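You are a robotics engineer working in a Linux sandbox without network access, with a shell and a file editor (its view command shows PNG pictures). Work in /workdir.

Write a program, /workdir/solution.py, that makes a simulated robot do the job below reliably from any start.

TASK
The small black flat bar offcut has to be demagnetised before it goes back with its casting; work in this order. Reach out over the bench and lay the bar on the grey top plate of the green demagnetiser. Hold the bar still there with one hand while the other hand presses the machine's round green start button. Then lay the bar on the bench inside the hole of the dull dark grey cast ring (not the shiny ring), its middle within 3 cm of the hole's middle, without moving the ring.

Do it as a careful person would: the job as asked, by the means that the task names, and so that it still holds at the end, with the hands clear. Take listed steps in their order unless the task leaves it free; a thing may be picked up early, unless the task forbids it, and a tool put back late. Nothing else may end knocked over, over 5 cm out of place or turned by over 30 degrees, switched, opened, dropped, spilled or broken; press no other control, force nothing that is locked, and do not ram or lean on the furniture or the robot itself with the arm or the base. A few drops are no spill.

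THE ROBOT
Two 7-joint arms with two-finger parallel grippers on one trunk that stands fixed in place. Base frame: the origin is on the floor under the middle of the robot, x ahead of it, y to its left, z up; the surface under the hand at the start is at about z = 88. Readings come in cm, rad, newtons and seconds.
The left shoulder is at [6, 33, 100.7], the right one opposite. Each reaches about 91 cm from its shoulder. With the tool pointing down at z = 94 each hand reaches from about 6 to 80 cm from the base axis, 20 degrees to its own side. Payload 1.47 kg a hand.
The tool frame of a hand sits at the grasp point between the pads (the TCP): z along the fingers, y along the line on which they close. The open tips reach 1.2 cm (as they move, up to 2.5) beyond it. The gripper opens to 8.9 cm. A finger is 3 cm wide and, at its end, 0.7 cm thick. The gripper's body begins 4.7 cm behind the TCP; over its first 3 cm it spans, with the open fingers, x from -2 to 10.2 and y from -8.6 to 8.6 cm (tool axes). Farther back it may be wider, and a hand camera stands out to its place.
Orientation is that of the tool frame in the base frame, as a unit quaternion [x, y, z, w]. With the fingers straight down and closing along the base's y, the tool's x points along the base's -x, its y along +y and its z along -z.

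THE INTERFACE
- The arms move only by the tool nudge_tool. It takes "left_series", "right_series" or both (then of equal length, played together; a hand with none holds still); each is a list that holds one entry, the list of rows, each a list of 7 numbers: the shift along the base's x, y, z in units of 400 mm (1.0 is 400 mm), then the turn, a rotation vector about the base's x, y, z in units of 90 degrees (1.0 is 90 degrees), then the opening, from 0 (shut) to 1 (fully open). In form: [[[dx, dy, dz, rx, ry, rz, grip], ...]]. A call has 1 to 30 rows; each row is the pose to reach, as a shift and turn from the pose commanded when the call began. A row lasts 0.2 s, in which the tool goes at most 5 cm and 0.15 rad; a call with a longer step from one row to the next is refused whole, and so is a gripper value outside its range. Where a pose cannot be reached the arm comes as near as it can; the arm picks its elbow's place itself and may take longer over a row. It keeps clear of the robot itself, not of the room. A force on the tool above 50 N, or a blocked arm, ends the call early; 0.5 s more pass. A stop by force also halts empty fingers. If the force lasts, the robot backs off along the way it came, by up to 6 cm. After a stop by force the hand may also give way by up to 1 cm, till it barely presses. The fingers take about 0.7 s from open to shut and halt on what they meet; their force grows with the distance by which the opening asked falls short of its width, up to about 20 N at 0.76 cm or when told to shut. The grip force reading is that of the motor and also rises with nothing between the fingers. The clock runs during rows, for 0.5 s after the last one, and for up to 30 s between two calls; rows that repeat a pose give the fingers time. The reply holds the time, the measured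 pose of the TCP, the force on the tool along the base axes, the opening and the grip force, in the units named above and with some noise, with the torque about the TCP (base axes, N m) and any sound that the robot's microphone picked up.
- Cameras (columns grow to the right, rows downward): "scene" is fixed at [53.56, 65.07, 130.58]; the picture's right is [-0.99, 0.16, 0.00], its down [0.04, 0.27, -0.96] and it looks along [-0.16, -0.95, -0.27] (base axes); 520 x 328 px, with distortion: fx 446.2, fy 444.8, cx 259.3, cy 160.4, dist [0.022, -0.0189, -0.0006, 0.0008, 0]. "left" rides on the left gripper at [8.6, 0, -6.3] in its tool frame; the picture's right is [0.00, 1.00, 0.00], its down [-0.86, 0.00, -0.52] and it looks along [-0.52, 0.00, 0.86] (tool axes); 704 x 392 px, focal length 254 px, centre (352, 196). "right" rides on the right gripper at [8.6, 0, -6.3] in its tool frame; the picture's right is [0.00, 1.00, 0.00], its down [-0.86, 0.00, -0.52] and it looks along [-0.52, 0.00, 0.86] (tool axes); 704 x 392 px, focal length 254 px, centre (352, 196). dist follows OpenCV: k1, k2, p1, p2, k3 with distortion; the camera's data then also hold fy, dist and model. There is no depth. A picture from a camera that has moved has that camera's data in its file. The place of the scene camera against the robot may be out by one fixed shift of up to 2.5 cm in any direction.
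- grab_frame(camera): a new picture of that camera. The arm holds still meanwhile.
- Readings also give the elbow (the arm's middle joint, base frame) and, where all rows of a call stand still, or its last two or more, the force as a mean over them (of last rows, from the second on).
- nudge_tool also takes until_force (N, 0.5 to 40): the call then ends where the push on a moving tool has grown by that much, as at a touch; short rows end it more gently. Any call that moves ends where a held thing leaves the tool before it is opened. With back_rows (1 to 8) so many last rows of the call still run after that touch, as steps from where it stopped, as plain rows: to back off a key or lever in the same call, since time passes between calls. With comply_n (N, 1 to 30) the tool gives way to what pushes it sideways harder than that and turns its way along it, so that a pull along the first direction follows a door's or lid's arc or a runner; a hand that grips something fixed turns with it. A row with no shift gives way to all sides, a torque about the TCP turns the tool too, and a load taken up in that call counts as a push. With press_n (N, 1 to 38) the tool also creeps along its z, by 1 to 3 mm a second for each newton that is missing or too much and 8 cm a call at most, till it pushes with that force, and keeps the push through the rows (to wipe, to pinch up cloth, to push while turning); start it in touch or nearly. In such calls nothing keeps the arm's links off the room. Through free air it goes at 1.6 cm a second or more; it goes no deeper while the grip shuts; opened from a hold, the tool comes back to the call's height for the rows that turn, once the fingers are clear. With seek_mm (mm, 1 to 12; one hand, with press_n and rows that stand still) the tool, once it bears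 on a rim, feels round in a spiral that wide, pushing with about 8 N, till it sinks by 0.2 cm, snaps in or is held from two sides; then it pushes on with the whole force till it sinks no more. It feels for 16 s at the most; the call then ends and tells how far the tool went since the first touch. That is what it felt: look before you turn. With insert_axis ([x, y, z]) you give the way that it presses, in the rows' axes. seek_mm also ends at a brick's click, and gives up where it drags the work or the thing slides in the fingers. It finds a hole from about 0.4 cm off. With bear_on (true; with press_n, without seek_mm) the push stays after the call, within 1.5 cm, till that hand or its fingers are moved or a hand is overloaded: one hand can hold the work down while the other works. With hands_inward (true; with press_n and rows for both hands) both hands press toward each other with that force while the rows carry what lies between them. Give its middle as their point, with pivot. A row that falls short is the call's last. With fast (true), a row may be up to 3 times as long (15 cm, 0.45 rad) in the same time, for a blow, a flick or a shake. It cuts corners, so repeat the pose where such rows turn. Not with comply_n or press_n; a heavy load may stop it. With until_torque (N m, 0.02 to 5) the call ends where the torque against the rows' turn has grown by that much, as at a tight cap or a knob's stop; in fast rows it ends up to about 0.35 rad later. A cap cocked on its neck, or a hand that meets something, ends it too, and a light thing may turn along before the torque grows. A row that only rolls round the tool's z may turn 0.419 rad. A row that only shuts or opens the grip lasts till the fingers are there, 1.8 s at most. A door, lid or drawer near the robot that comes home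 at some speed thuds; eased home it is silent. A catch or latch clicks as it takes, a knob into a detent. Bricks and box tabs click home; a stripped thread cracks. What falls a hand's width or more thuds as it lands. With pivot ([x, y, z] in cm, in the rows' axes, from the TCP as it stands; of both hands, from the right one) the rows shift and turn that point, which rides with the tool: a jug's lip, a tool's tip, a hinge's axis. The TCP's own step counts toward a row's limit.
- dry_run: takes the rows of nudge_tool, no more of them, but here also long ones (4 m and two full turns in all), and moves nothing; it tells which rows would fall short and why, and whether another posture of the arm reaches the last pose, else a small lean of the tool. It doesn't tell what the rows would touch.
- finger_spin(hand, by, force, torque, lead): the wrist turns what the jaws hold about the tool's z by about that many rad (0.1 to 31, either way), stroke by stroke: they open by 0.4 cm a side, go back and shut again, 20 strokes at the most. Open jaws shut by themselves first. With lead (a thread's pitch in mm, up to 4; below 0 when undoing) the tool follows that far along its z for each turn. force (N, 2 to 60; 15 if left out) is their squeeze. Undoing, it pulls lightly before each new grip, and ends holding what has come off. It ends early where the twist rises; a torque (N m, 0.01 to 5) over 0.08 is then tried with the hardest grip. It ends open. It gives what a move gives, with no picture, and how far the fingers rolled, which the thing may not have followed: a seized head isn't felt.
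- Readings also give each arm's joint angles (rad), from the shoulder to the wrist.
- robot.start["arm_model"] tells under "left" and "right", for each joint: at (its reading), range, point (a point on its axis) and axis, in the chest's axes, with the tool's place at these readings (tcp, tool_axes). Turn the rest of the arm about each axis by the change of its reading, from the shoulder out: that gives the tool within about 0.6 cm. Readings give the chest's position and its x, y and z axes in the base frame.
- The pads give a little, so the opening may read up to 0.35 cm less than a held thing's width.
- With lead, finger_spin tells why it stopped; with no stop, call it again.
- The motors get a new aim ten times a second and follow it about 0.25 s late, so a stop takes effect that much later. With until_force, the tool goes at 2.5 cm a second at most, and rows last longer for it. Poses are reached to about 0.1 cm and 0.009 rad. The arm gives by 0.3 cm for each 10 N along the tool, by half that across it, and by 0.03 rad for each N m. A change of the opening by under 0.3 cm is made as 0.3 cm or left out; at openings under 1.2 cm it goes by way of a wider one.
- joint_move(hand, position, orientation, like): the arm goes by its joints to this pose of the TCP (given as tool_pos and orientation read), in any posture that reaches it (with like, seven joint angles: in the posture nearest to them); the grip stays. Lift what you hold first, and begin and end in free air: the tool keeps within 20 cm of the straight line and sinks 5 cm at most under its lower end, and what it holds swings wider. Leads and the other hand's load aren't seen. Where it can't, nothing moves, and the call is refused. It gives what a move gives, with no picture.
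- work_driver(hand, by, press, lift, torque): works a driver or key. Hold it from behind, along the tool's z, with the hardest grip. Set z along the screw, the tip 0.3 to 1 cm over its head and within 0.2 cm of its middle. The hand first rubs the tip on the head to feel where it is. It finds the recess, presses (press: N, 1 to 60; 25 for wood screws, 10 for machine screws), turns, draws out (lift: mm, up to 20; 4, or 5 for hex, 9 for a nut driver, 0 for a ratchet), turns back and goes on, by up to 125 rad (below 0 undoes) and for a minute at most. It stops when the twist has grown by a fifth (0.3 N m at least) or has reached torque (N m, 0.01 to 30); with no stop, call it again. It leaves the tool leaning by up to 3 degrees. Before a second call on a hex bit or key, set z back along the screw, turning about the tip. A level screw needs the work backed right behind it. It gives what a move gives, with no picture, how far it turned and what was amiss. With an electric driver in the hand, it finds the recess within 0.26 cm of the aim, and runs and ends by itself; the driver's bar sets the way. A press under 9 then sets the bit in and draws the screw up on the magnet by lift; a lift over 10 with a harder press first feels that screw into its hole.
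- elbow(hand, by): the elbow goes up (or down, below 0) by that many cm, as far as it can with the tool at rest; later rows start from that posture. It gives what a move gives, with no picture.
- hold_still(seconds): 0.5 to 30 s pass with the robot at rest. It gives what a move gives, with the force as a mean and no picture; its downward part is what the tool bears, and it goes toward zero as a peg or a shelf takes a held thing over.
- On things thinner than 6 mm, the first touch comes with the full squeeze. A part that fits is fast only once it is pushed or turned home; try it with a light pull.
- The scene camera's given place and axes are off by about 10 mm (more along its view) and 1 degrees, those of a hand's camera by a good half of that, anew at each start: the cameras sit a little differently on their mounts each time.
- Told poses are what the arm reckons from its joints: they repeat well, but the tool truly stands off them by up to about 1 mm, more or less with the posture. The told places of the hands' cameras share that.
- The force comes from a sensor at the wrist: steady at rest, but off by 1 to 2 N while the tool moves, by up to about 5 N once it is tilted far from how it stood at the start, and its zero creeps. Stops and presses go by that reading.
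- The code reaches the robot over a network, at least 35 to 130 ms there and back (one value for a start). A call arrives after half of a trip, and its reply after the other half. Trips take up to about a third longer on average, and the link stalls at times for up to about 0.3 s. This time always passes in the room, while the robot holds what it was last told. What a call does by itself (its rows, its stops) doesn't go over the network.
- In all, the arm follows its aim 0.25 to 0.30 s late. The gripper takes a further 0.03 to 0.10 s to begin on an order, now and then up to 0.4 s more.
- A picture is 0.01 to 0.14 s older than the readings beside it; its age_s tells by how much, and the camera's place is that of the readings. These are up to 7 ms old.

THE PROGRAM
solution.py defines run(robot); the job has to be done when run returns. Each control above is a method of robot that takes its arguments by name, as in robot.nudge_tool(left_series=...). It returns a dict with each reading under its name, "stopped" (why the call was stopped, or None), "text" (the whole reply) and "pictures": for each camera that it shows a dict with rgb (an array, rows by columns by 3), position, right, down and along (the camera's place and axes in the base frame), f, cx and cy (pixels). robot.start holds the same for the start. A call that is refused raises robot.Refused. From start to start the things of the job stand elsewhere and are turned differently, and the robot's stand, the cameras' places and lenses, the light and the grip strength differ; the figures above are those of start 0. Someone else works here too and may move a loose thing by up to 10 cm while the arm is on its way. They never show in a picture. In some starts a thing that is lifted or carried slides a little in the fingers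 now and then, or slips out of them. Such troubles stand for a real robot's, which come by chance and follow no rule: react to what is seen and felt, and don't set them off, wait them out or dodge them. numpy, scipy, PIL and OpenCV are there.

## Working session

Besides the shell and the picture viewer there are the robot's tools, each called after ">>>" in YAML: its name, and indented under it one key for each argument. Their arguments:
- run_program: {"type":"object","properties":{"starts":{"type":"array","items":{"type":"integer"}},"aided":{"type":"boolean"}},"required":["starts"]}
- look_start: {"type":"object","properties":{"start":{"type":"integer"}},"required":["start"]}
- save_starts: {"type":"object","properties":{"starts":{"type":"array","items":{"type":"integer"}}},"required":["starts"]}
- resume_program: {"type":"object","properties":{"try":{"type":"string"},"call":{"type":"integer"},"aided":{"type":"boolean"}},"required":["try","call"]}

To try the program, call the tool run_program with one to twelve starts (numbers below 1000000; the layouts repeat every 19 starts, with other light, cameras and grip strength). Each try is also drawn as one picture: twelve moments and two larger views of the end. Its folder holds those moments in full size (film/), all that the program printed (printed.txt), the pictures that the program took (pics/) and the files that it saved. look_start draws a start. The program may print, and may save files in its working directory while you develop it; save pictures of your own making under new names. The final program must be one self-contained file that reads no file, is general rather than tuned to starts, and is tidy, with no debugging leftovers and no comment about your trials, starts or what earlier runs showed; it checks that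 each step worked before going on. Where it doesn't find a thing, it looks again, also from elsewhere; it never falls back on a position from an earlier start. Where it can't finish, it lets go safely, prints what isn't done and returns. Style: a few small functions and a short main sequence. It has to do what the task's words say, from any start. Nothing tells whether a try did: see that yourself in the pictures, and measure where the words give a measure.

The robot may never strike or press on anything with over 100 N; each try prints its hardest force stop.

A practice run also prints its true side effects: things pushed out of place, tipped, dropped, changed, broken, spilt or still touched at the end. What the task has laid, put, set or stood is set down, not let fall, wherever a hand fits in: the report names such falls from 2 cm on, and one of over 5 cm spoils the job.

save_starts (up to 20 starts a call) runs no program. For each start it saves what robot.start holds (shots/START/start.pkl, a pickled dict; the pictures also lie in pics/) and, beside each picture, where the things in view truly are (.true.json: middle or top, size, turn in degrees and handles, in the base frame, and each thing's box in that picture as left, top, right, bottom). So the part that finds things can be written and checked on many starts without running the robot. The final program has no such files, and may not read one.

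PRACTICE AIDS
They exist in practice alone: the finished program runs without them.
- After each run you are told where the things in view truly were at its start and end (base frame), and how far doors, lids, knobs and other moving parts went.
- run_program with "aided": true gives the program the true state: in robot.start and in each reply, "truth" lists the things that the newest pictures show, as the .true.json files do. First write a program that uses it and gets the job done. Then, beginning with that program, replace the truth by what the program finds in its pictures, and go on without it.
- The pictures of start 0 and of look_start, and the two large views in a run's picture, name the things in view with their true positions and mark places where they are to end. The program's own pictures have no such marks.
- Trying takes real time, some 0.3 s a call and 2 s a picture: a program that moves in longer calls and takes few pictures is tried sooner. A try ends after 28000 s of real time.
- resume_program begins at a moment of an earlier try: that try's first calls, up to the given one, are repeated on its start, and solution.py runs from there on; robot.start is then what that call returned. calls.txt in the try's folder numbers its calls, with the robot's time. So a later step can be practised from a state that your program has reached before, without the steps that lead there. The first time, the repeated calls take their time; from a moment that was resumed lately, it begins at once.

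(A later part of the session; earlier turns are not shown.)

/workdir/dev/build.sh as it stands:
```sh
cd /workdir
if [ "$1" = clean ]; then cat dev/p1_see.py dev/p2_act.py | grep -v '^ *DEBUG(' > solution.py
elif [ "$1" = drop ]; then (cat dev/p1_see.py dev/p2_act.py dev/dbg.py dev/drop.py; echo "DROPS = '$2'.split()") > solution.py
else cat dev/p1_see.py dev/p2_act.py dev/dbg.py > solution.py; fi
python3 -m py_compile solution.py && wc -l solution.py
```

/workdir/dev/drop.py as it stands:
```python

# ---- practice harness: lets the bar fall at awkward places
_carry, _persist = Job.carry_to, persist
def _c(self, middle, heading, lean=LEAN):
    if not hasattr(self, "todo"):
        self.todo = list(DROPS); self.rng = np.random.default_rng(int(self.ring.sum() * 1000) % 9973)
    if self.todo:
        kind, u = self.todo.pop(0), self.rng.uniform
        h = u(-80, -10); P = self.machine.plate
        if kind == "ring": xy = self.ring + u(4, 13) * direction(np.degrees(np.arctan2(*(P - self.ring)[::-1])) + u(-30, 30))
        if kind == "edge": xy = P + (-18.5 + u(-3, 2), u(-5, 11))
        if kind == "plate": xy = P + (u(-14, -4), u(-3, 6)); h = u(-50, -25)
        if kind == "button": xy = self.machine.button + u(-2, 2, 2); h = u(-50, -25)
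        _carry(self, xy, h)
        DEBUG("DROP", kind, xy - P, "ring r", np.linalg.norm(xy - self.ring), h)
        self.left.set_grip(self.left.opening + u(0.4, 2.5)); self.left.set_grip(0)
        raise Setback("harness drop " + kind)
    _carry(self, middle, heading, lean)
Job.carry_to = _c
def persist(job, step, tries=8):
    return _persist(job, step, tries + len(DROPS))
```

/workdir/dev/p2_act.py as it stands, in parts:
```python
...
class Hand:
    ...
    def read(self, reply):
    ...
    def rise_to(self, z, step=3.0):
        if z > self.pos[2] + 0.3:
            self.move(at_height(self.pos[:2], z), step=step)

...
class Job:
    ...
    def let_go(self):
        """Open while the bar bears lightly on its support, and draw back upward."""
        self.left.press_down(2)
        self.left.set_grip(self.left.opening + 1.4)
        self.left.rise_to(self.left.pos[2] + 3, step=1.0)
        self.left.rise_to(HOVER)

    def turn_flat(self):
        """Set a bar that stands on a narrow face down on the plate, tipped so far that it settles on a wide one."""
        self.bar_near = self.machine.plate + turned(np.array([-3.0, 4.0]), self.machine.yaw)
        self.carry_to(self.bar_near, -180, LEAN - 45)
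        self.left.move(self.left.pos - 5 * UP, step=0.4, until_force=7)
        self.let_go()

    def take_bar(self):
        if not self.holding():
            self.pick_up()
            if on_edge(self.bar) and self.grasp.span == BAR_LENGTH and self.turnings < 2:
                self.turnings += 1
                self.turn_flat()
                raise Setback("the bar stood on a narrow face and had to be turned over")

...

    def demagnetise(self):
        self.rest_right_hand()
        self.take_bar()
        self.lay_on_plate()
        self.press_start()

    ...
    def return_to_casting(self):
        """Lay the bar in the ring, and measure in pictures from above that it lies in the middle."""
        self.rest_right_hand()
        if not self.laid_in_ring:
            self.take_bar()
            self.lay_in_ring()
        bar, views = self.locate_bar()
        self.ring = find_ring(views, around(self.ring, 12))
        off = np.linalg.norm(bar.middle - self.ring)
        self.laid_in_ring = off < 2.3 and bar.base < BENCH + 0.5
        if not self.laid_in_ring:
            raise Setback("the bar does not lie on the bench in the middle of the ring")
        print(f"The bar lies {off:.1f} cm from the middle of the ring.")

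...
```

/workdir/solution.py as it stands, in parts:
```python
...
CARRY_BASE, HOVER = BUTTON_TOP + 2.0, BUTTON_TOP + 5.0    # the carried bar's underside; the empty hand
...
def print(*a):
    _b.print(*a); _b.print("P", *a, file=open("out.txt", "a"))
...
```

>>> run_program:
  starts: [5]
  aided: true

```text
start 5: the program ran to its end; ended at 87 s after 77 calls; force stops 0; side effects: none; picture: runs/015_start5/film.png
truly, at the start (base frame, cm): flat bar offcut middle [26.4, -19.1, 89.2], turned 90.0 degrees; demagnetiser plate top [70.5, -12.0, 95.4], turned 90.0 degrees; demagnetiser start button middle [55.0, -21.0, 95.8], slid to -0.0 (shut 0.0, open 0.5); checking bench top top [60.0, 25.0, 88.0], turned 90.0 degrees; cast ring blank middle [32.1, 2.5, 88.8], turned 90.0 degrees; spare chuck jaw middle [35.0, -21.0, 90.0], turned 90.0 degrees; stub tin middle [51.5, -35.0, 91.0], turned 90.0 degrees; bar stub middle [51.5, -33.0, 89.2], turned 90.0 degrees; parts scale tare button middle [51.4, 34.0, 89.9], slid to -0.0 (shut 0.0, open 0.2); bench vice jaw middle [27.0, -53.0, 95.0], slid to -0.0 (shut 0.0, open 8.0); bar stub middle [53.3, -36.0, 89.2], turned 90.0 degrees; bench vice screw bar middle [19.5, -53.0, 92.6], turned to -0.0 degrees (shut 0.0, open 200.0); demagnetiser middle [67.5, -12.0, 91.7], turned 90.0 degrees
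truly, at the end (base frame, cm): flat bar offcut middle [45.6, -15.7, 89.2], turned 72.0 degrees; demagnetiser plate top [70.5, -12.0, 95.4], turned 90.0 degrees; demagnetiser start button middle [55.0, -21.0, 95.8], slid to -0.0 (shut 0.0, open 0.5); checking bench top top [60.0, 25.0, 88.0], turned 90.0 degrees; demagnetiser middle [67.5, -12.0, 91.7], turned 90.0 degrees; spare chuck jaw middle [35.0, -21.0, 90.0], turned 90.0 degrees; bar stub middle [51.5, -33.0, 89.2], turned 90.0 degrees; stub tin middle [51.5, -35.0, 91.0], turned 90.0 degrees; bar stub middle [53.3, -36.0, 89.2], turned 90.0 degrees; bench vice jaw middle [27.0, -53.0, 95.0], slid to -0.0 (shut 0.0, open 8.0); bench vice screw bar middle [19.5, -53.0, 92.6], turned to -0.0 degrees (shut 0.0, open 200.0); cast ring blank middle [32.1, 2.5, 88.8], turned 90.0 degrees; gauge power key middle [77.8, -44.3, 105.0], slid to -0.0 (shut 0.0, open 0.2); thickness gauge middle [76.0, -46.0, 103.0], turned 90.0 degrees; demagnetiser cord middle [91.8, -13.7, 89.9]; gauge plunger middle [79.5, -46.0, 102.3], slid to -0.0 (shut 0.0, open 2.8)
truly, parts that move: demagnetiser start button slides from 0 (shut) to 5 (open) mm: -0 at the start, -0 to -0 on the way, -0 at the end; parts scale tare button slides from 0 (shut) to 2 (open) mm: -0 at the start, -0 to -0 on the way, -0 at the end; bench vice jaw slides from 0 (shut) to 80 (open) mm: -0 at the start, -0 to -0 on the way, -0 at the end; bench vice screw bar turns from 0 (shut) to 200 (open) degrees: -0 at the start, -0 to -0 on the way, -0 at the end; gauge power key slides from 0 (shut) to 2 (open) mm: -0 at the start, -0 to -0 on the way, -0 at the end; gauge plunger slides from 0 (shut) to 28 (open) mm: -0 at the start, -0 to -0 on the way, -0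 at the end
Setback: harness: the press is not made.
Setback: harness: the press is not made.
Setback: the left hand did not get there (stopped in row 15 (left hand): the held thing left the tool; the commanded pose is now the measured one).
Setback: the left hand did not get there (stopped in row 9 (left hand): the held thing left the tool; the commanded pose is now the measured one).
Not done: the bar is neither demagnetised nor in the ring.
```

```bash
cd /workdir; grep -vE "D (calib|rings|\(|track|grasps|bars)" runs/015_start5/out.txt | sed -E 's/ +/ /g; s/ q \[.*//' | cut -c1-170 | tail -n +16
```

```text
26.3 l 4 [] [ 26.32 -19.18 93.81 0.06 20.28] w 8.88 F [-0.1, -0.2, 0.3] gf 0.0
 D pic 7 left ([26.4, -19.1, 89.2], 90.0, 0)
27.2 l 1 [] [ 26.38 -19.26 93.59 0.06 20.28] w 8.88 F [-0.1, -0.1, 0.1] gf 0.1
29.1 l 6 ['until_force'] [ 26.36 -19.19 90.35 -0.06 19.92] w 8.88 F [0.0, -0.1, 0.2] gf 0.1
 D pic 8 left ([26.4, -19.1, 89.2], 90.0, 0)
30.8 l 3 [] [ 26.36 -19.17 90.36 0.07 20.04] w 8.0 F [-0.2, 1.3, 0.8] gf 21.5
33.6 l 6 [] [ 26.28 -19.3 100.61 -0.06 19.92] w 8.0 F [0.1, -0.1, -4.8] gf 21.9
37.2 l 15 [] [ 68.15 -10.83 100.67 -34.78 20.1 ] w 8.0 F [-0.3, -0.6, -4.3] gf 21.7
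38.2 l 1 [] [ 68.3 -10.63 100.64 -34.6 20.22] w 8.0 F [0.3, 0.0, -4.8] gf 22.0
40.7 l 13 ['until_force'] [ 68.28 -10.69 98.2 -34.6 20.22] w 8.0 F [0.0, -0.2, -2.4] gf 21.5 stopped in row 9 (left hand): the force on the tool changed by as much as was
42.1 l 3 [] [ 68.28 -10.69 98.18 -34.6 20.22] w 8.88 F [0.1, -0.2, -0.1] gf 0.1
43.1 l 2 ['until_force'] [ 68.21 -10.62 97.7 -34.6 20.22] w 8.88 F [0.1, -0.3, 0.2] gf 0.1
44.5 l 3 [] [ 68.23 -10.7 97.74 -34.61 20.36] w 8.0 F [0.1, 0.0, 0.3] gf 22.2
46.7 l 8 ['press_n', 'insert_axis', 'bear_on'] [ 68.23 -10.71 97.73 -34.64 20.49] w 8.0 F [-0.4, 0.3, 6.4] gf 22.3
P Setback: harness: the press is not made.
48.5 r 1 [] [ 19.98 -52.02 119.99 180.11 -0.11] w 0.0 F [0.0, 0.3, 0.0] gf 18.1
49.7 l 2 [] [ 68.17 -10.69 100.71 -34.6 20.22] w 8.0 F [0.5, -0.2, -4.6] gf 22.0
50.5 r 1 [] [ 20. -52.03 119.98 180.11 -0.11] w 0.0 F [-0.1, 0.2, 0.1] gf 17.8
51.5 l 1 [] [ 68.19 -10.74 100.71 -35.15 19.78] w 8.0 F [0.3, 0.0, -5.0] gf 21.8
52.4 l 1 [] [ 68.25 -10.8 100.55 -35.2 20.13] w 8.0 F [0.2, -0.1, -4.9] gf 22.0
55.1 l 13 ['until_force'] [ 68.31 -10.71 97.74 -35.12 20.52] w 8.0 F [-0.6, 0.3, -2.2] gf 22.1 stopped in row 11 (left hand): the force on the tool changed by as much as 
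57.3 l 8 ['press_n', 'insert_axis', 'bear_on'] [ 68.29 -10.71 97.75 -35.2 20.23] w 8.0 F [0.8, 0.9, 2.7] gf 21.9
P Setback: harness: the press is not made.
59.2 r 1 [] [ 19.99 -52.02 119.99 180.11 -0.11] w 0.0 F [-0.2, 0.4, 0.0] gf 17.9
60.2 l 2 [] [ 68.19 -10.71 100.74 -35.26 19.67] w 8.0 F [0.2, -0.4, -6.0] gf 21.7
61.1 r 1 [] [ 20. -52.03 119.98 180.11 -0.11] w 0.0 F [-0.2, 0.2, 0.0] gf 17.8
65.4 l 15 [] [ 26.43 -19.29 101.03 0.13 20.28] w 0.0 F [0.1, 0.1, 0.2] gf 17.8 stopped in row 15 (left hand): the held thing left the tool; the commanded pose is now the 
P Setback: the left hand did not get there (stopped in row 15 (left hand): the held thing left the tool; the commanded pose is now the measured one).
67.3 r 1 [] [ 19.99 -52.03 119.98 180.11 -0.11] w 0.0 F [-0.3, 0.1, -0.1] gf 17.7
68.9 l 3 [] [ 26.42 -19.29 101.01 0.13 20.28] w 4.4 F [0.1, 0.2, 0.1] gf 0.1
69.7 l 1 [] [ 26.41 -19.27 101.36 0.13 20.28] w 4.4 F [0.1, 0.1, 0.0] gf 0.1
70.5 r 1 [] [ 19.99 -52.03 119.98 180.11 -0.11] w 0.0 F [-0.2, 0.0, -0.2] gf 18.0
72.3 l 5 [] [ 24.33 -11.77 113.06 -34.76 19.96] w 4.4 F [0.3, 0.0, 0.3] gf 0.1
 D pic 9 left ([26.6, -19.5, 89.2], 88.0, 0)
73.6 l 3 [] [ 18.68 -19.99 113.01 -34.94 20.19] w 4.4 F [0.3, 0.4, 0.2] gf 0.1
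 D pic 10 left ([26.6, -19.5, 89.2], 88.0, 0)
76.2 l 6 [] [ 26.31 -19.56 101.45 -2.38 20.06] w 8.88 F [0.0, -0.1, 0.6] gf 0.0
 D pic 11 left ([26.6, -19.5, 89.2], 88.0, 0)
77.7 l 4 [] [ 26.49 -19.66 93.73 -2.41 20.05] w 8.88 F [0.3, 0.0, 0.4] gf 0.2
 D pic 12 left ([26.6, -19.5, 89.2], 88.0, 0)
78.6 l 1 [] [ 26.5 -19.61 93.62 -2.41 20.05] w 8.88 F [0.1, 0.1, 0.2] gf 0.1
80.5 l 6 ['until_force'] [ 26.55 -19.69 90.25 -2.49 20.17] w 8.88 F [0.2, 0.0, 0.1] gf 0.0
 D pic 13 left ([26.6, -19.5, 89.2], 88.0, 0)
82.0 l 3 [] [ 26.56 -19.67 90.3 -2.49 20.17] w 8.0 F [0.3, -0.4, 0.1] gf 22.2
84.1 l 6 [] [ 26.5 -19.66 100.73 -2.58 20.17] w 8.0 F [0.3, 0.1, -4.9] gf 22.1
86.5 l 15 [] [ 51.06 -14.49 100.76 -21.85 20.01] w 0.0 F [0.1, 0.0, 0.2] gf 15.3 stopped in row 9 (left hand): the held thing left the tool; the commanded pose is now the
P Setback: the left hand did not get there (stopped in row 9 (left hand): the held thing left the tool; the commanded pose is now the measured one).
P Not done: the bar is neither demagnetised nor in the ring.
87.3 r 1 [] [ 19.98 -51.98 120.06 180.11 -0.11] w 0.0 F [0.1, 0.1, 0.2] gf 17.4
```

```bash
cd /workdir; python3 - <<'EOF'
def sub(s, old, new):
    assert s.count(old) == 1, (s.count(old), old)
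    return s.replace(old, new)
s=open('dev/p2_act.py').read()
s=sub(s,'''            self.let_go()
        self.bar_near, self.setbacks_in_hand = None, 0
''','''            self.let_go()
        self.left.rise_to(HOVER)
        self.bar_near, self.setbacks_in_hand = None, 0
''')
s=sub(s,'''    def demagnetise(self):
''','''    def demagnetise(self):
        """Hold the bar on the plate through a whole cycle of the machine."""
''')
s=sub(s,'''    def take_bar(self):
''','''    def take_bar(self):
        """See to it that the left hand holds the bar."""
''')
s=sub(s,"measure in pictures from above that it lies in the middle.","measure in pictures from above how far it lies from the middle.")
open('dev/p2_act.py','w').write(s)
EOF
sh dev/build.sh clean; awk 'length>120 {print NR": "length}' solution.py; grep -nE "DEBUG|truth|open\(|pickle|trial|start [0-9]" solution.py
python3 - <<'EOF'
import ast,re
src=open('/workdir/solution.py').read(); t=ast.parse(src)
names=[n.name for n in ast.walk(t) if isinstance(n,(ast.FunctionDef,ast.ClassDef))]
names+=[x.id for n in t.body if isinstance(n,ast.Assign) for tg in n.targets for x in ast.walk(tg) if isinstance(x,ast.Name)]
names+=[a.asname or a.name for n in t.body if isinstance(n,(ast.Import,ast.ImportFrom)) for a in n.names]
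print('unused:',[n for n in names if len(re.findall(r'\b'+n+r'\b',src))<2])
print(sorted(((n.end_lineno-n.lineno+1,n.name) for n in ast.walk(t) if isinstance(n,ast.FunctionDef)),reverse=True)[:6])
EOF
sed -n 1,60p solution.py
```

```text
799 solution.py
unused: []
[(22, 'find_machine'), (21, 'grain_matches'), (20, 'bar_scores'), (19, 'find_bar'), (16, 'survey'), (16, 'recover')]
"""Demagnetise the flat bar offcut, then lay it inside the cast ring.

The left hand looks, carries and holds the bar; the right hand presses the start button.
Lengths are in cm, angles in degrees, places in the base frame.
"""
import itertools
from collections import namedtuple

import cv2
import numpy as np
from scipy.optimize import least_squares, minimize
from scipy.spatial import cKDTree
from scipy.spatial.transform import Rotation

BENCH = 88.0
BAR_LENGTH, BAR_SIDES = 8.0, (3.5, 2.5)
RING_RADII, RING_TOP = (6.9, 11.0), BENCH + 1.6
MACHINE_SIZE, PLATE_SIDE, PANEL_DEPTH = (31.0, 26.0), 23.6, 6.0
PLATE_TOP, BUTTON_TOP = BENCH + 7.4, BENCH + 8.4
CARRY_BASE, HOVER = BUTTON_TOP + 2.0, BUTTON_TOP + 5.0    # the carried bar's underside; the empty hand
WORK_AREA = (12.0, 90.0), (-48.0, 48.0)
FULL_OPENING = 8.9
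LEAN = 20.0                  # tipped forward by this much, the left hand reaches the plate's middle
OUTWARD = -35.0              # heading of the left hand along its arm
TONE_STEP = np.array([0.8, 0.35, 0.3])      # a clear difference in each of a View's tones
BAR_TONE, BAR_TONE_RANGE = np.array([-0.45, 0.45, -0.04]), np.array([0.5, 0.1, 0.05])
UP = np.array([0.0, 0.0, 1.0])
CORNERS = np.array([(-1, -1), (1, -1), (1, 1), (-1, 1)]) / 2

Bar = namedtuple("Bar", "middle yaw width base top")
Machine = namedtuple("Machine", "plate yaw button")                 # yaw points from the panel to the plate
Grasp = namedtuple("Grasp", "heading span opening shift rise")      # shift, rise: off the bar's middle and base


class Setback(Exception):
    """A step did not work out."""


# ---------------------------------------------------------------- geometry

def direction(angle):
    return np.stack([np.cos(np.radians(angle)), np.sin(np.radians(angle))], -1)


def turned(xy, angle):
    c, s = np.cos(np.radians(angle)), np.sin(np.radians(angle))
    return np.stack([c * xy[..., 0] - s * xy[..., 1], s * xy[..., 0] + c * xy[..., 1]], -1)


def at_height(xy, z):
    return np.concatenate([xy, np.broadcast_to(z, xy.shape[:-1])[..., None]], -1)


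def grid(xs, ys, step):
    return np.stack(np.meshgrid(np.arange(*xs, step), np.arange(*ys, step)), -1)


def around(xy, reach):
    return (xy[0] - reach, xy[0] + reach), (xy[1] - reach, xy[1] + reach)
```

>>> run_program:
  starts: [210,211,212,213,214,215,216,217,218,4085]

```text
start 210: the program ran to its end; ended at 98 s after 77 calls; force stops 0; side effects: none; picture: runs/016_start210/film.png
truly, at the start (base frame, cm): flat bar offcut middle [27.2, -5.3, 89.2], turned 90.0 degrees; demagnetiser plate top [65.5, -12.0, 95.4], turned 90.0 degrees; demagnetiser start button middle [50.0, -21.0, 95.8], slid to -0.0 (shut 0.0, open 0.5); checking bench top top [55.0, 25.0, 88.0], turned 90.0 degrees; spare chuck jaw middle [30.0, -21.0, 90.0], turned 90.0 degrees; stub tin middle [46.5, -35.0, 91.0], turned 90.0 degrees; bar stub middle [46.5, -33.0, 89.2], turned 90.0 degrees; bar stub middle [44.8, -36.0, 89.2], turned 90.0 degrees; cast ring blank middle [23.7, 17.2, 88.8], turned 90.0 degrees; bar stub middle [48.3, -36.0, 89.2], turned 90.0 degrees; parts scale tare button middle [46.4, 34.0, 89.9], slid to -0.0 (shut 0.0, open 0.2); demagnetiser middle [62.5, -12.0, 91.7], turned 90.0 degrees; bench vice jaw middle [22.0, -53.0, 95.0], slid to -0.0 (shut 0.0, open 8.0); bench vice screw bar middle [14.5, -53.0, 92.6], turned to -0.0 degrees (shut 0.0, open 200.0); parts scale middle [55.0, 39.5, 88.9], turned -90.0 degrees
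truly, at the end (base frame, cm): flat bar offcut middle [24.4, 16.6, 89.2], turned 145.0 degrees; demagnetiser plate top [65.5, -12.0, 95.4], turned 90.0 degrees; demagnetiser start button middle [50.0, -21.0, 95.8], slid to -0.0 (shut 0.0, open 0.5); bench vice jaw middle [22.0, -53.0, 95.0], slid to -0.0 (shut 0.0, open 8.0); cast ring blank middle [23.7, 17.2, 88.8], turned 90.0 degrees; bench vice screw bar middle [14.5, -53.0, 92.6], turned to -0.0 degrees (shut 0.0, open 200.0); parts scale tare button middle [46.4, 34.0, 89.9], slid to -0.0 (shut 0.0, open 0.2); stub tin middle [46.5, -35.0, 91.0], turned 90.0 degrees; spare chuck jaw middle [30.0, -21.0, 90.0], turned 90.0 degrees; bar stub middle [48.3, -36.0, 89.2], turned 90.0 degrees; bar stub middle [46.5, -33.0, 89.2], turned 90.0 degrees
truly, parts that move: demagnetiser start button slides from 0 (shut) to 5 (open) mm: -0 at the start, -0 to 3.7 on the way, -0 at the end; parts scale tare button slides from 0 (shut) to 2 (open) mm: -0 at the start, -0 to -0 on the way, -0 at the end; bench vice jaw slides from 0 (shut) to 80 (open) mm: -0 at the start, -0 to -0 on the way, -0 at the end; bench vice screw bar turns from 0 (shut) to 200 (open) degrees: -0 at the start, -0 to -0 on the way, -0 at the end; gauge plunger slides from 0 (shut) to 28 (open) mm: -0 at the start, -0 to -0 on the way, -0 at the end; gauge lifting lever turns from 0 (shut) to 45 (open) degrees: -0 at the start, -0 to -0 on the way, -0 at the end
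Setback: the left hand did not get there (stopped in row 5 (left hand): the held thing left the tool; the commanded pose is now the measured one).
The bar lies 0.9 cm from the middle of the ring.
Done.

start 211: the program ran to its end; ended at 137 s after 129 calls; force stops 0; side effects: none; picture: runs/016_start211/film.png
truly, at the start (base frame, cm): flat bar offcut middle [26.2, -25.8, 89.2], turned 90.0 degrees; demagnetiser plate top [65.5, -7.0, 95.4], turned 90.0 degrees; demagnetiser start button middle [50.0, -16.0, 95.8], slid to -0.0 (shut 0.0, open 0.5); checking bench top top [55.0, 30.0, 88.0], turned 90.0 degrees; cast ring blank middle [33.7, 5.3, 88.8], turned 90.0 degrees; spare chuck jaw middle [30.0, -16.0, 90.0], turned 90.0 degrees; stub tin middle [46.5, -30.0, 91.0], turned 90.0 degrees; bar stub middle [44.8, -31.0, 89.2], turned 90.0 degrees; bar stub middle [46.5, -28.0, 89.2], turned 90.0 degrees; bar stub middle [48.3, -31.0, 89.2], turned 90.0 degrees; bench vice jaw middle [22.0, -48.0, 95.0], slid to -0.0 (shut 0.0, open 8.0); demagnetiser middle [62.5, -7.0, 91.7], turned 90.0 degrees
truly, at the end (base frame, cm): flat bar offcut middle [34.4, 4.9, 89.2], turned 145.0 degrees; demagnetiser plate top [65.5, -7.0, 95.4], turned 90.0 degrees; demagnetiser start button middle [50.0, -16.0, 95.8], slid to -0.0 (shut 0.0, open 0.5); checking bench top top [55.0, 30.0, 88.0], turned 90.0 degrees; cast ring blank middle [33.7, 5.3, 88.8], turned 90.0 degrees; bench vice jaw middle [22.0, -48.0, 95.0], slid to -0.0 (shut 0.0, open 8.0); bench vice screw bar middle [14.5, -48.0, 92.6], turned to -0.0 degrees (shut 0.0, open 200.0); spare chuck jaw middle [30.0, -16.0, 90.0], turned 90.0 degrees; demagnetiser middle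 [62.5, -7.0, 91.7], turned 90.0 degrees
truly, parts that move: demagnetiser start button slides from 0 (shut) to 5 (open) mm: -0 at the start, -0 to 3.7 on the way, -0 at the end; bench vice jaw slides from 0 (shut) to 80 (open) mm: -0 at the start, -0 to -0 on the way, -0 at the end; parts scale tare button slides from 0 (shut) to 2 (open) mm: -0 at the start, -0 to -0 on the way, -0 at the end; bench vice screw bar turns from 0 (shut) to 200 (open) degrees: -0 at the start, -0 to -0 on the way, -0 at the end; gauge power key slides from 0 (shut) to 2 (open) mm: -0 at the start, -0 to -0 on the way, -0 at the end; gauge plunger slides from 0 (shut) to 28 (open) mm: -0 at the start, -0 to -0 on the way, -0 at the end; gauge lifting lever turns from 0 (shut) to 45 (open) degrees: -0 at the start, -0 to -0 on the way, -0 at the end; gauge zero key slides from 0 (shut) to 2 (open) mm: -0 at the start, -0 to -0 on the way, -0 at the end
Setback: the left hand did not get there (stopped in row 1 (left hand): the held thing left the tool; the commanded pose is now the measured one).
Setback: the left hand did not get there (stopped in row 5 (left hand): the held thing left the tool; the commanded pose is now the measured one).
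Setback: the left hand did not get there (stopped in row 2 (left hand): the held thing left the tool; the commanded pose is now the measured one).
Setback: the right hand did not get there (stopped in row 1 (left hand): the held thing left the tool; the commanded pose is now the measured one).
The bar lies 0.9 cm from the middle of the ring.
Done.

start 212: the program ran to its end; ended at 78 s after 55 calls; force stops 0; side effects: none; picture: runs/016_start212/film.png
truly, at the start (base frame, cm): flat bar offcut middle [24.6, 15.7, 89.2], turned 90.0 degrees; demagnetiser plate top [65.5, -7.0, 95.4], turned 90.0 degrees; demagnetiser start button middle [50.0, -16.0, 95.8], slid to -0.0 (shut 0.0, open 0.5); checking bench top top [55.0, 30.0, 88.0], turned 90.0 degrees; spare chuck jaw middle [30.0, -16.0, 90.0], turned 90.0 degrees; bar stub middle [46.5, -28.0, 89.2], turned 90.0 degrees; stub tin middle [46.5, -30.0, 91.0], turned 90.0 degrees; bar stub middle [44.8, -31.0, 89.2], turned 90.0 degrees; demagnetiser middle [62.5, -7.0, 91.7], turned 90.0 degrees; bar stub middle [48.2, -31.0, 89.2], turned 90.0 degrees; cast ring blank middle [54.8, 20.7, 88.8], turned 90.0 degrees; parts scale tare button middle [46.4, 39.0, 89.9], slid to -0.0 (shut 0.0, open 0.2)
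truly, at the end (base frame, cm): flat bar offcut middle [55.7, 20.1, 89.2], turned 145.0 degrees; demagnetiser plate top [65.5, -7.0, 95.4], turned 90.0 degrees; demagnetiser start button middle [50.0, -16.0, 95.8], slid to -0.0 (shut 0.0, open 0.5); checking bench top top [55.0, 30.0, 88.0], turned 90.0 degrees; bench vice jaw middle [22.0, -48.0, 95.0], slid to -0.0 (shut 0.0, open 8.0); cast ring blank middle [54.8, 20.7, 88.8], turned 90.0 degrees; bench vice screw bar middle [14.5, -48.0, 92.6], turned to -0.0 degrees (shut 0.0, open 200.0); parts scale tare button middle [46.4, 39.0, 89.9], slid to -0.0 (shut 0.0, open 0.2); parts scale middle [55.0, 44.5, 88.9], turned -90.0 degrees; demagnetiser middle [62.5, -7.0, 91.7], turned 90.0 degrees; turned ring middle [78.5, 21.0, 88.7], turned 90.0 degrees; oil brush middle [79.5, 38.0, 88.8], turned -180.0 degrees; nut driver middle [89.6, 33.7, 119.4], turned -165.0 degrees
truly, parts that move: demagnetiser start button slides from 0 (shut) to 5 (open) mm: -0 at the start, -0 to 3.8 on the way, -0 at the end; parts scale tare button slides from 0 (shut) to 2 (open) mm: -0 at the start, -0 to -0 on the way, -0 at the end; bench vice jaw slides from 0 (shut) to 80 (open) mm: -0 at the start, -0 to -0 on the way, -0 at the end; bench vice screw bar turns from 0 (shut) to 200 (open) degrees: -0 at the start, -0 to -0 on the way, -0 at the end; gauge plunger slides from 0 (shut) to 28 (open) mm: -0 at the start, -0 to -0 on the way, -0 at the end
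The bar lies 1.1 cm from the middle of the ring.
Done.

start 213: the program ran to its end; ended at 83 s after 55 calls; force stops 0; side effects: none; picture: runs/016_start213/film.png
truly, at the start (base frame, cm): flat bar offcut middle [23.0, 0.8, 89.2], turned 90.0 degrees; demagnetiser plate top [65.5, -7.0, 95.4], turned 90.0 degrees; demagnetiser start button middle [50.0, -16.0, 95.8], slid to -0.0 (shut 0.0, open 0.5); checking bench top top [55.0, 30.0, 88.0], turned 90.0 degrees; spare chuck jaw middle [30.0, -16.0, 90.0], turned 90.0 degrees; stub tin middle [46.5, -30.0, 91.0], turned 90.0 degrees; bar stub middle [46.5, -28.0, 89.2], turned 90.0 degrees; bar stub middle [44.8, -31.0, 89.2], turned 90.0 degrees; bar stub middle [48.2, -31.0, 89.2], turned 90.0 degrees; cast ring blank middle [54.3, 22.4, 88.8], turned 90.0 degrees; demagnetiser middle [62.5, -7.0, 91.7], turned 90.0 degrees; parts scale tare button middle [46.4, 39.0, 89.9], slid to -0.0 (shut 0.0, open 0.2); bench vice jaw middle [22.0, -48.0, 95.0], slid to -0.0 (shut 0.0, open 8.0)
truly, at the end (base frame, cm): flat bar offcut middle [54.9, 21.9, 89.2], turned 145.0 degrees; demagnetiser plate top [65.5, -7.0, 95.4], turned 90.0 degrees; demagnetiser start button middle [50.0, -16.0, 95.8], slid to -0.0 (shut 0.0, open 0.5); checking bench top top [55.0, 30.0, 88.0], turned 90.0 degrees; bench vice jaw middle [22.0, -48.0, 95.0], slid to -0.0 (shut 0.0, open 8.0); cast ring blank middle [54.3, 22.4, 88.8], turned 90.0 degrees; bench vice screw bar middle [14.5, -48.0, 92.6], turned to -0.0 degrees (shut 0.0, open 200.0); parts scale tare button middle [46.4, 39.0, 89.9], slid to -0.0 (shut 0.0, open 0.2); parts scale middle [55.0, 44.5, 88.9], turned -90.0 degrees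; demagnetiser middle [62.5, -7.0, 91.7], turned 90.0 degrees; turned ring middle [78.5, 21.0, 88.7], turned 90.0 degrees; oil brush middle [79.5, 38.0, 88.8], turned -180.0 degrees; wire brush middle [57.0, 59.5, 90.0], turned 180.0 degrees; bar stub middle [44.8, -31.0, 89.2], turned 90.0 degrees
truly, parts that move: demagnetiser start button slides from 0 (shut) to 5 (open) mm: -0 at the start, -0 to 3.7 on the way, -0 at the end; parts scale tare button slides from 0 (shut) to 2 (open) mm: -0 at the start, -0 to -0 on the way, -0 at the end; bench vice jaw slides from 0 (shut) to 80 (open) mm: -0 at the start, -0 to -0 on the way, -0 at the end; bench vice screw bar turns from 0 (shut) to 200 (open) degrees: -0 at the start, -0 to -0 on the way, -0 at the end; gauge plunger slides from 0 (shut) to 28 (open) mm: -0 at the start, -0 to -0 on the way, -0 at the end; gauge lifting lever turns from 0 (shut) to 45 (open) degrees: -0 at the start, -0 to -0 on the way, -0 at the end
The bar lies 0.7 cm from the middle of the ring.
Done.

start 214: the program ran to its end; ended at 79 s after 57 calls; force stops 0; side effects: none; picture: runs/016_start214/film.png
truly, at the start (base frame, cm): flat bar offcut middle [26.4, -19.1, 89.2], turned 90.0 degrees; demagnetiser plate top [70.5, -12.0, 95.4], turned 90.0 degrees; demagnetiser start button middle [55.0, -21.0, 95.8], slid to -0.0 (shut 0.0, open 0.5); checking bench top top [60.0, 25.0, 88.0], turned 90.0 degrees; cast ring blank middle [32.1, 2.5, 88.8], turned 90.0 degrees; spare chuck jaw middle [35.0, -21.0, 90.0], turned 90.0 degrees; stub tin middle [51.5, -35.0, 91.0], turned 90.0 degrees; bar stub middle [51.5, -33.0, 89.2], turned 90.0 degrees; bar stub middle [49.8, -36.0, 89.2], turned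 90.0 degrees; bar stub middle [53.3, -36.0, 89.2], turned 90.0 degrees; bench vice jaw middle [27.0, -53.0, 95.0], slid to -0.0 (shut 0.0, open 8.0); demagnetiser middle [67.5, -12.0, 91.7], turned 90.0 degrees; parts scale tare button middle [51.4, 34.0, 89.9], slid to -0.0 (shut 0.0, open 0.2); bench vice screw bar middle [19.5, -53.0, 92.6], turned to -0.0 degrees (shut 0.0, open 200.0)
truly, at the end (base frame, cm): flat bar offcut middle [32.8, 2.0, 89.2], turned 55.0 degrees; demagnetiser plate top [70.5, -12.0, 95.4], turned 90.0 degrees; demagnetiser start button middle [55.0, -21.0, 95.8], slid to -0.0 (shut 0.0, open 0.5); checking bench top top [60.0, 25.0, 88.0], turned 90.0 degrees; cast ring blank middle [32.1, 2.5, 88.8], turned 90.0 degrees; bench vice jaw middle [27.0, -53.0, 95.0], slid to -0.0 (shut 0.0, open 8.0); bench vice screw bar middle [19.5, -53.0, 92.6], turned to -0.0 degrees (shut 0.0, open 200.0); spare chuck jaw middle [35.0, -21.0, 90.0], turned 90.0 degrees
truly, parts that move: demagnetiser start button slides from 0 (shut) to 5 (open) mm: -0 at the start, -0 to 3.6 on the way, -0 at the end; bench vice jaw slides from 0 (shut) to 80 (open) mm: -0 at the start, -0 to -0 on the way, -0 at the end; parts scale tare button slides from 0 (shut) to 2 (open) mm: -0 at the start, -0 to -0 on the way, -0 at the end; bench vice screw bar turns from 0 (shut) to 200 (open) degrees: -0 at the start, -0 to -0 on the way, -0 at the end; gauge plunger slides from 0 (shut) to 28 (open) mm: -0 at the start, -0 to -0 on the way, -0 at the end; gauge lifting lever turns from 0 (shut) to 45 (open) degrees: -0 at the start, -0 to -0 on the way, -0 at the end
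The bar lies 0.9 cm from the middle of the ring.
Done.

start 215: the program ran to its end; ended at 101 s after 76 calls; force stops 0; side effects: none; picture: runs/016_start215/film.png
truly, at the start (base frame, cm): flat bar offcut middle [23.4, -8.2, 89.2], turned 90.0 degrees; demagnetiser plate top [65.5, -7.0, 95.4], turned 90.0 degrees; demagnetiser start button middle [50.0, -16.0, 95.8], slid to -0.0 (shut 0.0, open 0.5); checking bench top top [55.0, 30.0, 88.0], turned 90.0 degrees; spare chuck jaw middle [30.0, -16.0, 90.0], turned 90.0 degrees; stub tin middle [46.5, -30.0, 91.0], turned 90.0 degrees; bar stub middle [46.5, -28.0, 89.2], turned 90.0 degrees; bar stub middle [44.8, -31.0, 89.2], turned 90.0 degrees; bar stub middle [48.2, -31.0, 89.2], turned 90.0 degrees; demagnetiser middle [62.5, -7.0, 91.7], turned 90.0 degrees; cast ring blank middle [55.0, 20.5, 88.8], turned 90.0 degrees; bench vice jaw middle [22.0, -48.0, 95.0], slid to -0.0 (shut 0.0, open 8.0); parts scale tare button middle [46.4, 39.0, 89.9], slid to -0.0 (shut 0.0, open 0.2); gauge power key middle [72.7, -39.3, 105.0], slid to -0.0 (shut 0.0, open 0.2)
truly, at the end (base frame, cm): flat bar offcut middle [55.6, 19.9, 89.2], turned 145.0 degrees; demagnetiser plate top [65.5, -7.0, 95.4], turned 90.0 degrees; demagnetiser start button middle [50.0, -16.0, 95.8], slid to -0.0 (shut 0.0, open 0.5); checking bench top top [55.0, 30.0, 88.0], turned 90.0 degrees; bench vice jaw middle [22.0, -48.0, 95.0], slid to -0.0 (shut 0.0, open 8.0); cast ring blank middle [55.0, 20.5, 88.8], turned 90.0 degrees; bench vice screw bar middle [14.5, -48.0, 92.6], turned to -0.0 degrees (shut 0.0, open 200.0); parts scale tare button middle [46.4, 39.0, 89.9], slid to -0.0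 (shut 0.0, open 0.2); parts scale middle [55.0, 44.5, 88.9], turned -90.0 degrees; demagnetiser middle [62.5, -7.0, 91.7], turned 90.0 degrees; turned ring middle [78.5, 21.0, 88.7], turned 90.0 degrees; oil brush middle [79.5, 38.0, 88.8], turned -180.0 degrees; nut driver middle [89.6, 33.7, 119.4], turned -165.0 degrees
truly, parts that move: demagnetiser start button slides from 0 (shut) to 5 (open) mm: -0 at the start, -0 to 3.7 on the way, -0 at the end; bench vice jaw slides from 0 (shut) to 80 (open) mm: -0 at the start, -0 to -0 on the way, -0 at the end; parts scale tare button slides from 0 (shut) to 2 (open) mm: -0 at the start, -0 to -0 on the way, -0 at the end; gauge power key slides from 0 (shut) to 2 (open) mm: -0 at the start, -0 to -0 on the way, -0 at the end; bench vice screw bar turns from 0 (shut) to 200 (open) degrees: -0 at the start, -0 to -0 on the way, -0 at the end; gauge plunger slides from 0 (shut) to 28 (open) mm: -0 at the start, -0 to -0 on the way, -0 at the end
Setback: the bar is no longer where it was seen.
The bar lies 0.8 cm from the middle of the ring.
Done.

start 216: the program ran to its end; ended at 78 s after 55 calls; force stops 0; side effects: none; picture: runs/016_start216/film.png
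truly, at the start (base frame, cm): flat bar offcut middle [41.7, -17.8, 89.2], turned 90.0 degrees; demagnetiser plate top [65.5, -7.0, 95.4], turned 90.0 degrees; demagnetiser start button middle [50.0, -16.0, 95.8], slid to -0.0 (shut 0.0, open 0.5); checking bench top top [55.0, 30.0, 88.0], turned 90.0 degrees; spare chuck jaw middle [30.0, -16.0, 90.0], turned 90.0 degrees; stub tin middle [46.5, -30.0, 91.0], turned 90.0 degrees; bar stub middle [46.5, -28.0, 89.2], turned 90.0 degrees; bar stub middle [44.8, -31.0, 89.2], turned 90.0 degrees; bar stub middle [48.3, -31.0, 89.2], turned 90.0 degrees; cast ring blank middle [25.3, -0.6, 88.8], turned 90.0 degrees; bench vice jaw middle [22.0, -48.0, 95.0], slid to -0.0 (shut 0.0, open 8.0); bench vice screw bar middle [14.5, -48.0, 92.6], turned to -0.0 degrees (shut 0.0, open 200.0); demagnetiser middle [62.5, -7.0, 91.7], turned 90.0 degrees; gauge power key middle [72.8, -39.3, 105.0], slid to -0.0 (shut 0.0, open 0.2)
truly, at the end (base frame, cm): flat bar offcut middle [26.0, -1.2, 89.2], turned 55.0 degrees; demagnetiser plate top [65.5, -7.0, 95.4], turned 90.0 degrees; demagnetiser start button middle [50.0, -16.0, 95.8], slid to -0.0 (shut 0.0, open 0.5); bench vice jaw middle [22.0, -48.0, 95.0], slid to -0.0 (shut 0.0, open 8.0); cast ring blank middle [25.3, -0.6, 88.8], turned 90.0 degrees; bench vice screw bar middle [14.5, -48.0, 92.6], turned to -0.0 degrees (shut 0.0, open 200.0); spare chuck jaw middle [30.0, -16.0, 90.0], turned 90.0 degrees
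truly, parts that move: demagnetiser start button slides from 0 (shut) to 5 (open) mm: -0 at the start, -0 to 3.7 on the way, -0 at the end; bench vice jaw slides from 0 (shut) to 80 (open) mm: -0 at the start, -0 to -0 on the way, -0 at the end; bench vice screw bar turns from 0 (shut) to 200 (open) degrees: -0 at the start, -0 to -0 on the way, -0 at the end; gauge power key slides from 0 (shut) to 2 (open) mm: -0 at the start, -0 to -0 on the way, -0 at the end; parts scale tare button slides from 0 (shut) to 2 (open) mm: -0 at the start, -0 to -0 on the way, -0 at the end; gauge lifting lever turns from 0 (shut) to 45 (open) degrees: -0 at the start, -0 to -0 on the way, -0 at the end; gauge plunger slides from 0 (shut) to 28 (open) mm: -0 at the start, -0 to -0 on the way, -0 at the end
The bar lies 0.9 cm from the middle of the ring.
Done.

start 217: the program ran to its end; ended at 130 s after 109 calls; force stops 0; side effects: none; picture: runs/016_start217/film.png
truly, at the start (base frame, cm): flat bar offcut middle [24.9, 8.7, 89.2], turned 90.0 degrees; demagnetiser plate top [65.5, -12.0, 95.4], turned 90.0 degrees; demagnetiser start button middle [50.0, -21.0, 95.8], slid to -0.0 (shut 0.0, open 0.5); checking bench top top [55.0, 25.0, 88.0], turned 90.0 degrees; cast ring blank middle [39.6, 14.4, 88.8], turned 90.0 degrees; spare chuck jaw middle [30.0, -21.0, 90.0], turned 90.0 degrees; parts scale tare button middle [46.4, 34.0, 89.9], slid to -0.0 (shut 0.0, open 0.2); bar stub middle [46.5, -33.0, 89.2], turned 90.0 degrees; stub tin middle [46.5, -35.0, 91.0], turned 90.0 degrees; demagnetiser middle [62.5, -12.0, 91.7], turned 90.0 degrees; bar stub middle [44.8, -36.0, 89.2], turned 90.0 degrees; bar stub middle [48.3, -36.0,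 89.2], turned 90.0 degrees; parts scale middle [55.0, 39.5, 88.9], turned -90.0 degrees
truly, at the end (base frame, cm): flat bar offcut middle [40.1, 14.0, 89.2], turned 145.0 degrees; demagnetiser plate top [65.5, -12.0, 95.4], turned 90.0 degrees; demagnetiser start button middle [50.0, -21.0, 95.8], slid to -0.0 (shut 0.0, open 0.5); checking bench top top [55.0, 25.0, 88.0], turned 90.0 degrees; bench vice jaw middle [22.0, -53.0, 95.0], slid to -0.0 (shut 0.0, open 8.0); cast ring blank middle [39.6, 14.4, 88.8], turned 90.0 degrees; bench vice screw bar middle [14.5, -53.0, 92.6], turned to -0.0 degrees (shut 0.0, open 200.0); parts scale tare button middle [46.4, 34.0, 89.9], slid to -0.0 (shut 0.0, open 0.2); spare chuck jaw middle [30.0, -21.0, 90.0], turned 90.0 degrees; parts scale middle [55.0, 39.5, 88.9], turned -90.0 degrees; stub tin middle [46.5, -35.0, 91.0], turned 90.0 degrees; bar stub middle [48.3, -36.0, 89.2], turned 90.0 degrees; bar stub middle [46.5, -33.0, 89.2], turned 90.0 degrees
truly, parts that move: demagnetiser start button slides from 0 (shut) to 5 (open) mm: -0 at the start, -0 to 3.6 on the way, -0 at the end; parts scale tare button slides from 0 (shut) to 2 (open) mm: -0 at the start, -0 to -0 on the way, -0 at the end; bench vice jaw slides from 0 (shut) to 80 (open) mm: -0 at the start, -0 to -0 on the way, -0 at the end; bench vice screw bar turns from 0 (shut) to 200 (open) degrees: -0 at the start, -0 to -0 on the way, -0 at the end; gauge plunger slides from 0 (shut) to 28 (open) mm: -0 at the start, -0 to -0 on the way, -0 at the end; gauge lifting lever turns from 0 (shut) to 45 (open) degrees: -0 at the start, -0 to -0 on the way, -0 at the end
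Setback: the left hand did not get there (stopped in row 5 (left hand): the held thing left the tool; the commanded pose is now the measured one).
Setback: the left hand did not get there (stopped in row 16 (left hand): the held thing left the tool; the commanded pose is now the measured one).
The bar lies 0.6 cm from the middle of the ring.
Done.

start 218: the program ran to its end; ended at 118 s after 101 calls; force stops 0; side effects: none; picture: runs/016_start218/film.png
truly, at the start (base frame, cm): flat bar offcut middle [33.0, -23.7, 89.2], turned 90.0 degrees; demagnetiser plate top [65.5, -7.0, 95.4], turned 90.0 degrees; demagnetiser start button middle [50.0, -16.0, 95.8], slid to -0.0 (shut 0.0, open 0.5); checking bench top top [55.0, 30.0, 88.0], turned 90.0 degrees; spare chuck jaw middle [30.0, -16.0, 90.0], turned 90.0 degrees; stub tin middle [46.5, -30.0, 91.0], turned 90.0 degrees; bar stub middle [46.5, -28.0, 89.2], turned 90.0 degrees; bar stub middle [44.8, -31.0, 89.2], turned 90.0 degrees; bar stub middle [48.3, -31.0, 89.2], turned 90.0 degrees; cast ring blank middle [37.7, 19.0, 88.8], turned 90.0 degrees; bench vice jaw middle [22.0, -48.0, 95.0], slid to -0.0 (shut 0.0, open 8.0); demagnetiser middle [62.5, -7.0, 91.7], turned 90.0 degrees
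truly, at the end (base frame, cm): flat bar offcut middle [38.5, 18.5, 89.2], turned 145.0 degrees; demagnetiser plate top [65.5, -7.0, 95.4], turned 90.0 degrees; demagnetiser start button middle [50.0, -16.0, 95.8], slid to -0.0 (shut 0.0, open 0.5); checking bench top top [55.0, 30.0, 88.0], turned 90.0 degrees; bench vice jaw middle [22.0, -48.0, 95.0], slid to -0.0 (shut 0.0, open 8.0); cast ring blank middle [37.7, 19.0, 88.8], turned 90.0 degrees; bench vice screw bar middle [14.5, -48.0, 92.6], turned to -0.0 degrees (shut 0.0, open 200.0); parts scale tare button middle [46.4, 39.0, 89.9], slid to -0.0 (shut 0.0, open 0.2); spare chuck jaw middle [30.0, -16.0, 90.0], turned 90.0 degrees; parts scale middle [55.0, 44.5, 88.9], turned -90.0 degrees
truly, parts that move: demagnetiser start button slides from 0 (shut) to 5 (open) mm: -0 at the start, -0 to 3.7 on the way, -0 at the end; bench vice jaw slides from 0 (shut) to 80 (open) mm: -0 at the start, -0 to -0 on the way, -0 at the end; bench vice screw bar turns from 0 (shut) to 200 (open) degrees: -0 at the start, -0 to -0 on the way, -0 at the end; parts scale tare button slides from 0 (shut) to 2 (open) mm: -0 at the start, -0 to -0 on the way, -0 at the end; gauge power key slides from 0 (shut) to 2 (open) mm: -0 at the start, -0 to -0 on the way, -0 at the end; gauge lifting lever turns from 0 (shut) to 45 (open) degrees: -0 at the start, -0 to -0 on the way, -0 at the end; gauge zero key slides from 0 (shut) to 2 (open) mm: -0 at the start, -0 to -0 on the way, -0 at the end; gauge plunger slides from 0 (shut) to 28 (open) mm: -0 at the start, -0 to -0 on the way, -0 at the end
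Setback: the left hand did not get there (stopped in row 5 (left hand): the held thing left the tool; the commanded pose is now the measured one).
Setback: the bar is no longer where it was seen.
The bar lies 0.9 cm from the middle of the ring.
Done.

start 4085: the program ran to its end; ended at 82 s after 57 calls; force stops 0; side effects: none; picture: runs/016_start4085/film.png
truly, at the start (base frame, cm): flat bar offcut middle [47.0, -23.4, 89.2], turned 90.0 degrees; demagnetiser plate top [70.5, -12.0, 95.4], turned 90.0 degrees; demagnetiser start button middle [55.0, -21.0, 95.8], slid to -0.0 (shut 0.0, open 0.5); checking bench top top [60.0, 25.0, 88.0], turned 90.0 degrees; cast ring blank middle [29.0, -4.1, 88.8], turned 90.0 degrees; spare chuck jaw middle [35.0, -21.0, 90.0], turned 90.0 degrees; bench vice jaw middle [27.0, -53.0, 95.0], slid to -0.0 (shut 0.0, open 8.0); stub tin middle [51.5, -35.0, 91.0], turned 90.0 degrees; bench vice screw bar middle [19.5, -53.0, 92.6], turned to -0.0 degrees (shut 0.0, open 200.0); bar stub middle [51.5, -33.0, 89.2], turned 90.0 degrees; bar stub middle [53.2, -36.0, 89.2], turned 90.0 degrees
truly, at the end (base frame, cm): flat bar offcut middle [29.7, -4.6, 89.2], turned 55.0 degrees; demagnetiser plate top [70.5, -12.0, 95.4], turned 90.0 degrees; demagnetiser start button middle [55.0, -21.0, 95.8], slid to -0.0 (shut 0.0, open 0.5); checking bench top top [60.0, 25.0, 88.0], turned 90.0 degrees; cast ring blank middle [29.0, -4.1, 88.8], turned 90.0 degrees; bench vice jaw middle [27.0, -53.0, 95.0], slid to -0.0 (shut 0.0, open 8.0); bench vice screw bar middle [19.5, -53.0, 92.6], turned to -0.0 degrees (shut 0.0, open 200.0); spare chuck jaw middle [35.0, -21.0, 90.0], turned 90.0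 degrees
truly, parts that move: demagnetiser start button slides from 0 (shut) to 5 (open) mm: -0 at the start, -0 to 3.7 on the way, -0 at the end; bench vice jaw slides from 0 (shut) to 80 (open) mm: -0 at the start, -0 to -0 on the way, -0 at the end; bench vice screw bar turns from 0 (shut) to 200 (open) degrees: -0 at the start, -0 to -0 on the way, -0 at the end; parts scale tare button slides from 0 (shut) to 2 (open) mm: -0 at the start, -0 to -0 on the way, -0 at the end; gauge lifting lever turns from 0 (shut) to 45 (open) degrees: -0 at the start, -0 to -0 on the way, -0 at the end; gauge plunger slides from 0 (shut) to 28 (open) mm: -0 at the start, -0 to -0 on the way, -0 at the end
The bar lies 0.9 cm from the middle of the ring.
Done.
```

```bash
cd /workdir; sed -E 's/ +/ /g' runs/016_start211/calls.txt | cut -c1-130 | grep -vE "dry_run|grab_frame" | tail -n +8
```

```text
17 26.2 s nudge_tool
19 27.5 s nudge_tool
21 28.4 s nudge_tool
22 30.5 s nudge_tool
24 32.1 s nudge_tool
26 34.0 s nudge_tool
27 37.6 s nudge_tool
28 38.5 s nudge_tool
29 39.5 s hold_still
30 40.3 s nudge_tool
31 41.9 s nudge_tool
32 42.7 s nudge_tool
34 44.2 s nudge_tool
37 45.7 s nudge_tool
40 48.1 s nudge_tool
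42 49.0 s nudge_tool
44 49.9 s nudge_tool
45 51.9 s nudge_tool
47 53.6 s nudge_tool
49 54.8 s nudge_tool
50 55.6 s nudge_tool
51 56.4 s nudge_tool
52 59.0 s nudge_tool
53 61.2 s nudge_tool
54 64.2 s nudge_tool
55 65.7 s nudge_tool
56 68.1 s nudge_tool
57 69.2 s nudge_tool
58 70.3 s nudge_tool
60 75.9 s hold_still
62 79.0 s nudge_tool
64 80.9 s nudge_tool
65 82.2 s nudge_tool
66 83.3 s hold_still
67 84.9 s nudge_tool
68 87.3 s nudge_tool
69 88.1 s nudge_tool
71 89.6 s nudge_tool
74 91.0 s nudge_tool
77 92.9 s nudge_tool
80 94.2 s nudge_tool
83 96.7 s nudge_tool
85 97.5 s nudge_tool
87 98.4 s nudge_tool
88 100.3 s nudge_tool
90 102.0 s nudge_tool
92 103.4 s nudge_tool
93 104.5 s hold_still
94 105.0 s nudge_tool
95 106.0 s hold_still
96 106.8 s nudge_tool
97 108.7 s nudge_tool
98 109.5 s nudge_tool
100 110.9 s nudge_tool
103 112.4 s nudge_tool
106 114.7 s nudge_tool
108 115.6 s nudge_tool
110 116.5 s nudge_tool
111 118.4 s nudge_tool
113 120.1 s nudge_tool
115 121.1 s nudge_tool
116 123.9 s nudge_tool
118 125.3 s nudge_tool
119 127.9 s nudge_tool
120 130.1 s nudge_tool
121 131.5 s nudge_tool
122 132.9 s nudge_tool
123 134.2 s nudge_tool
125 135.6 s nudge_tool
128 136.9 s nudge_tool
```

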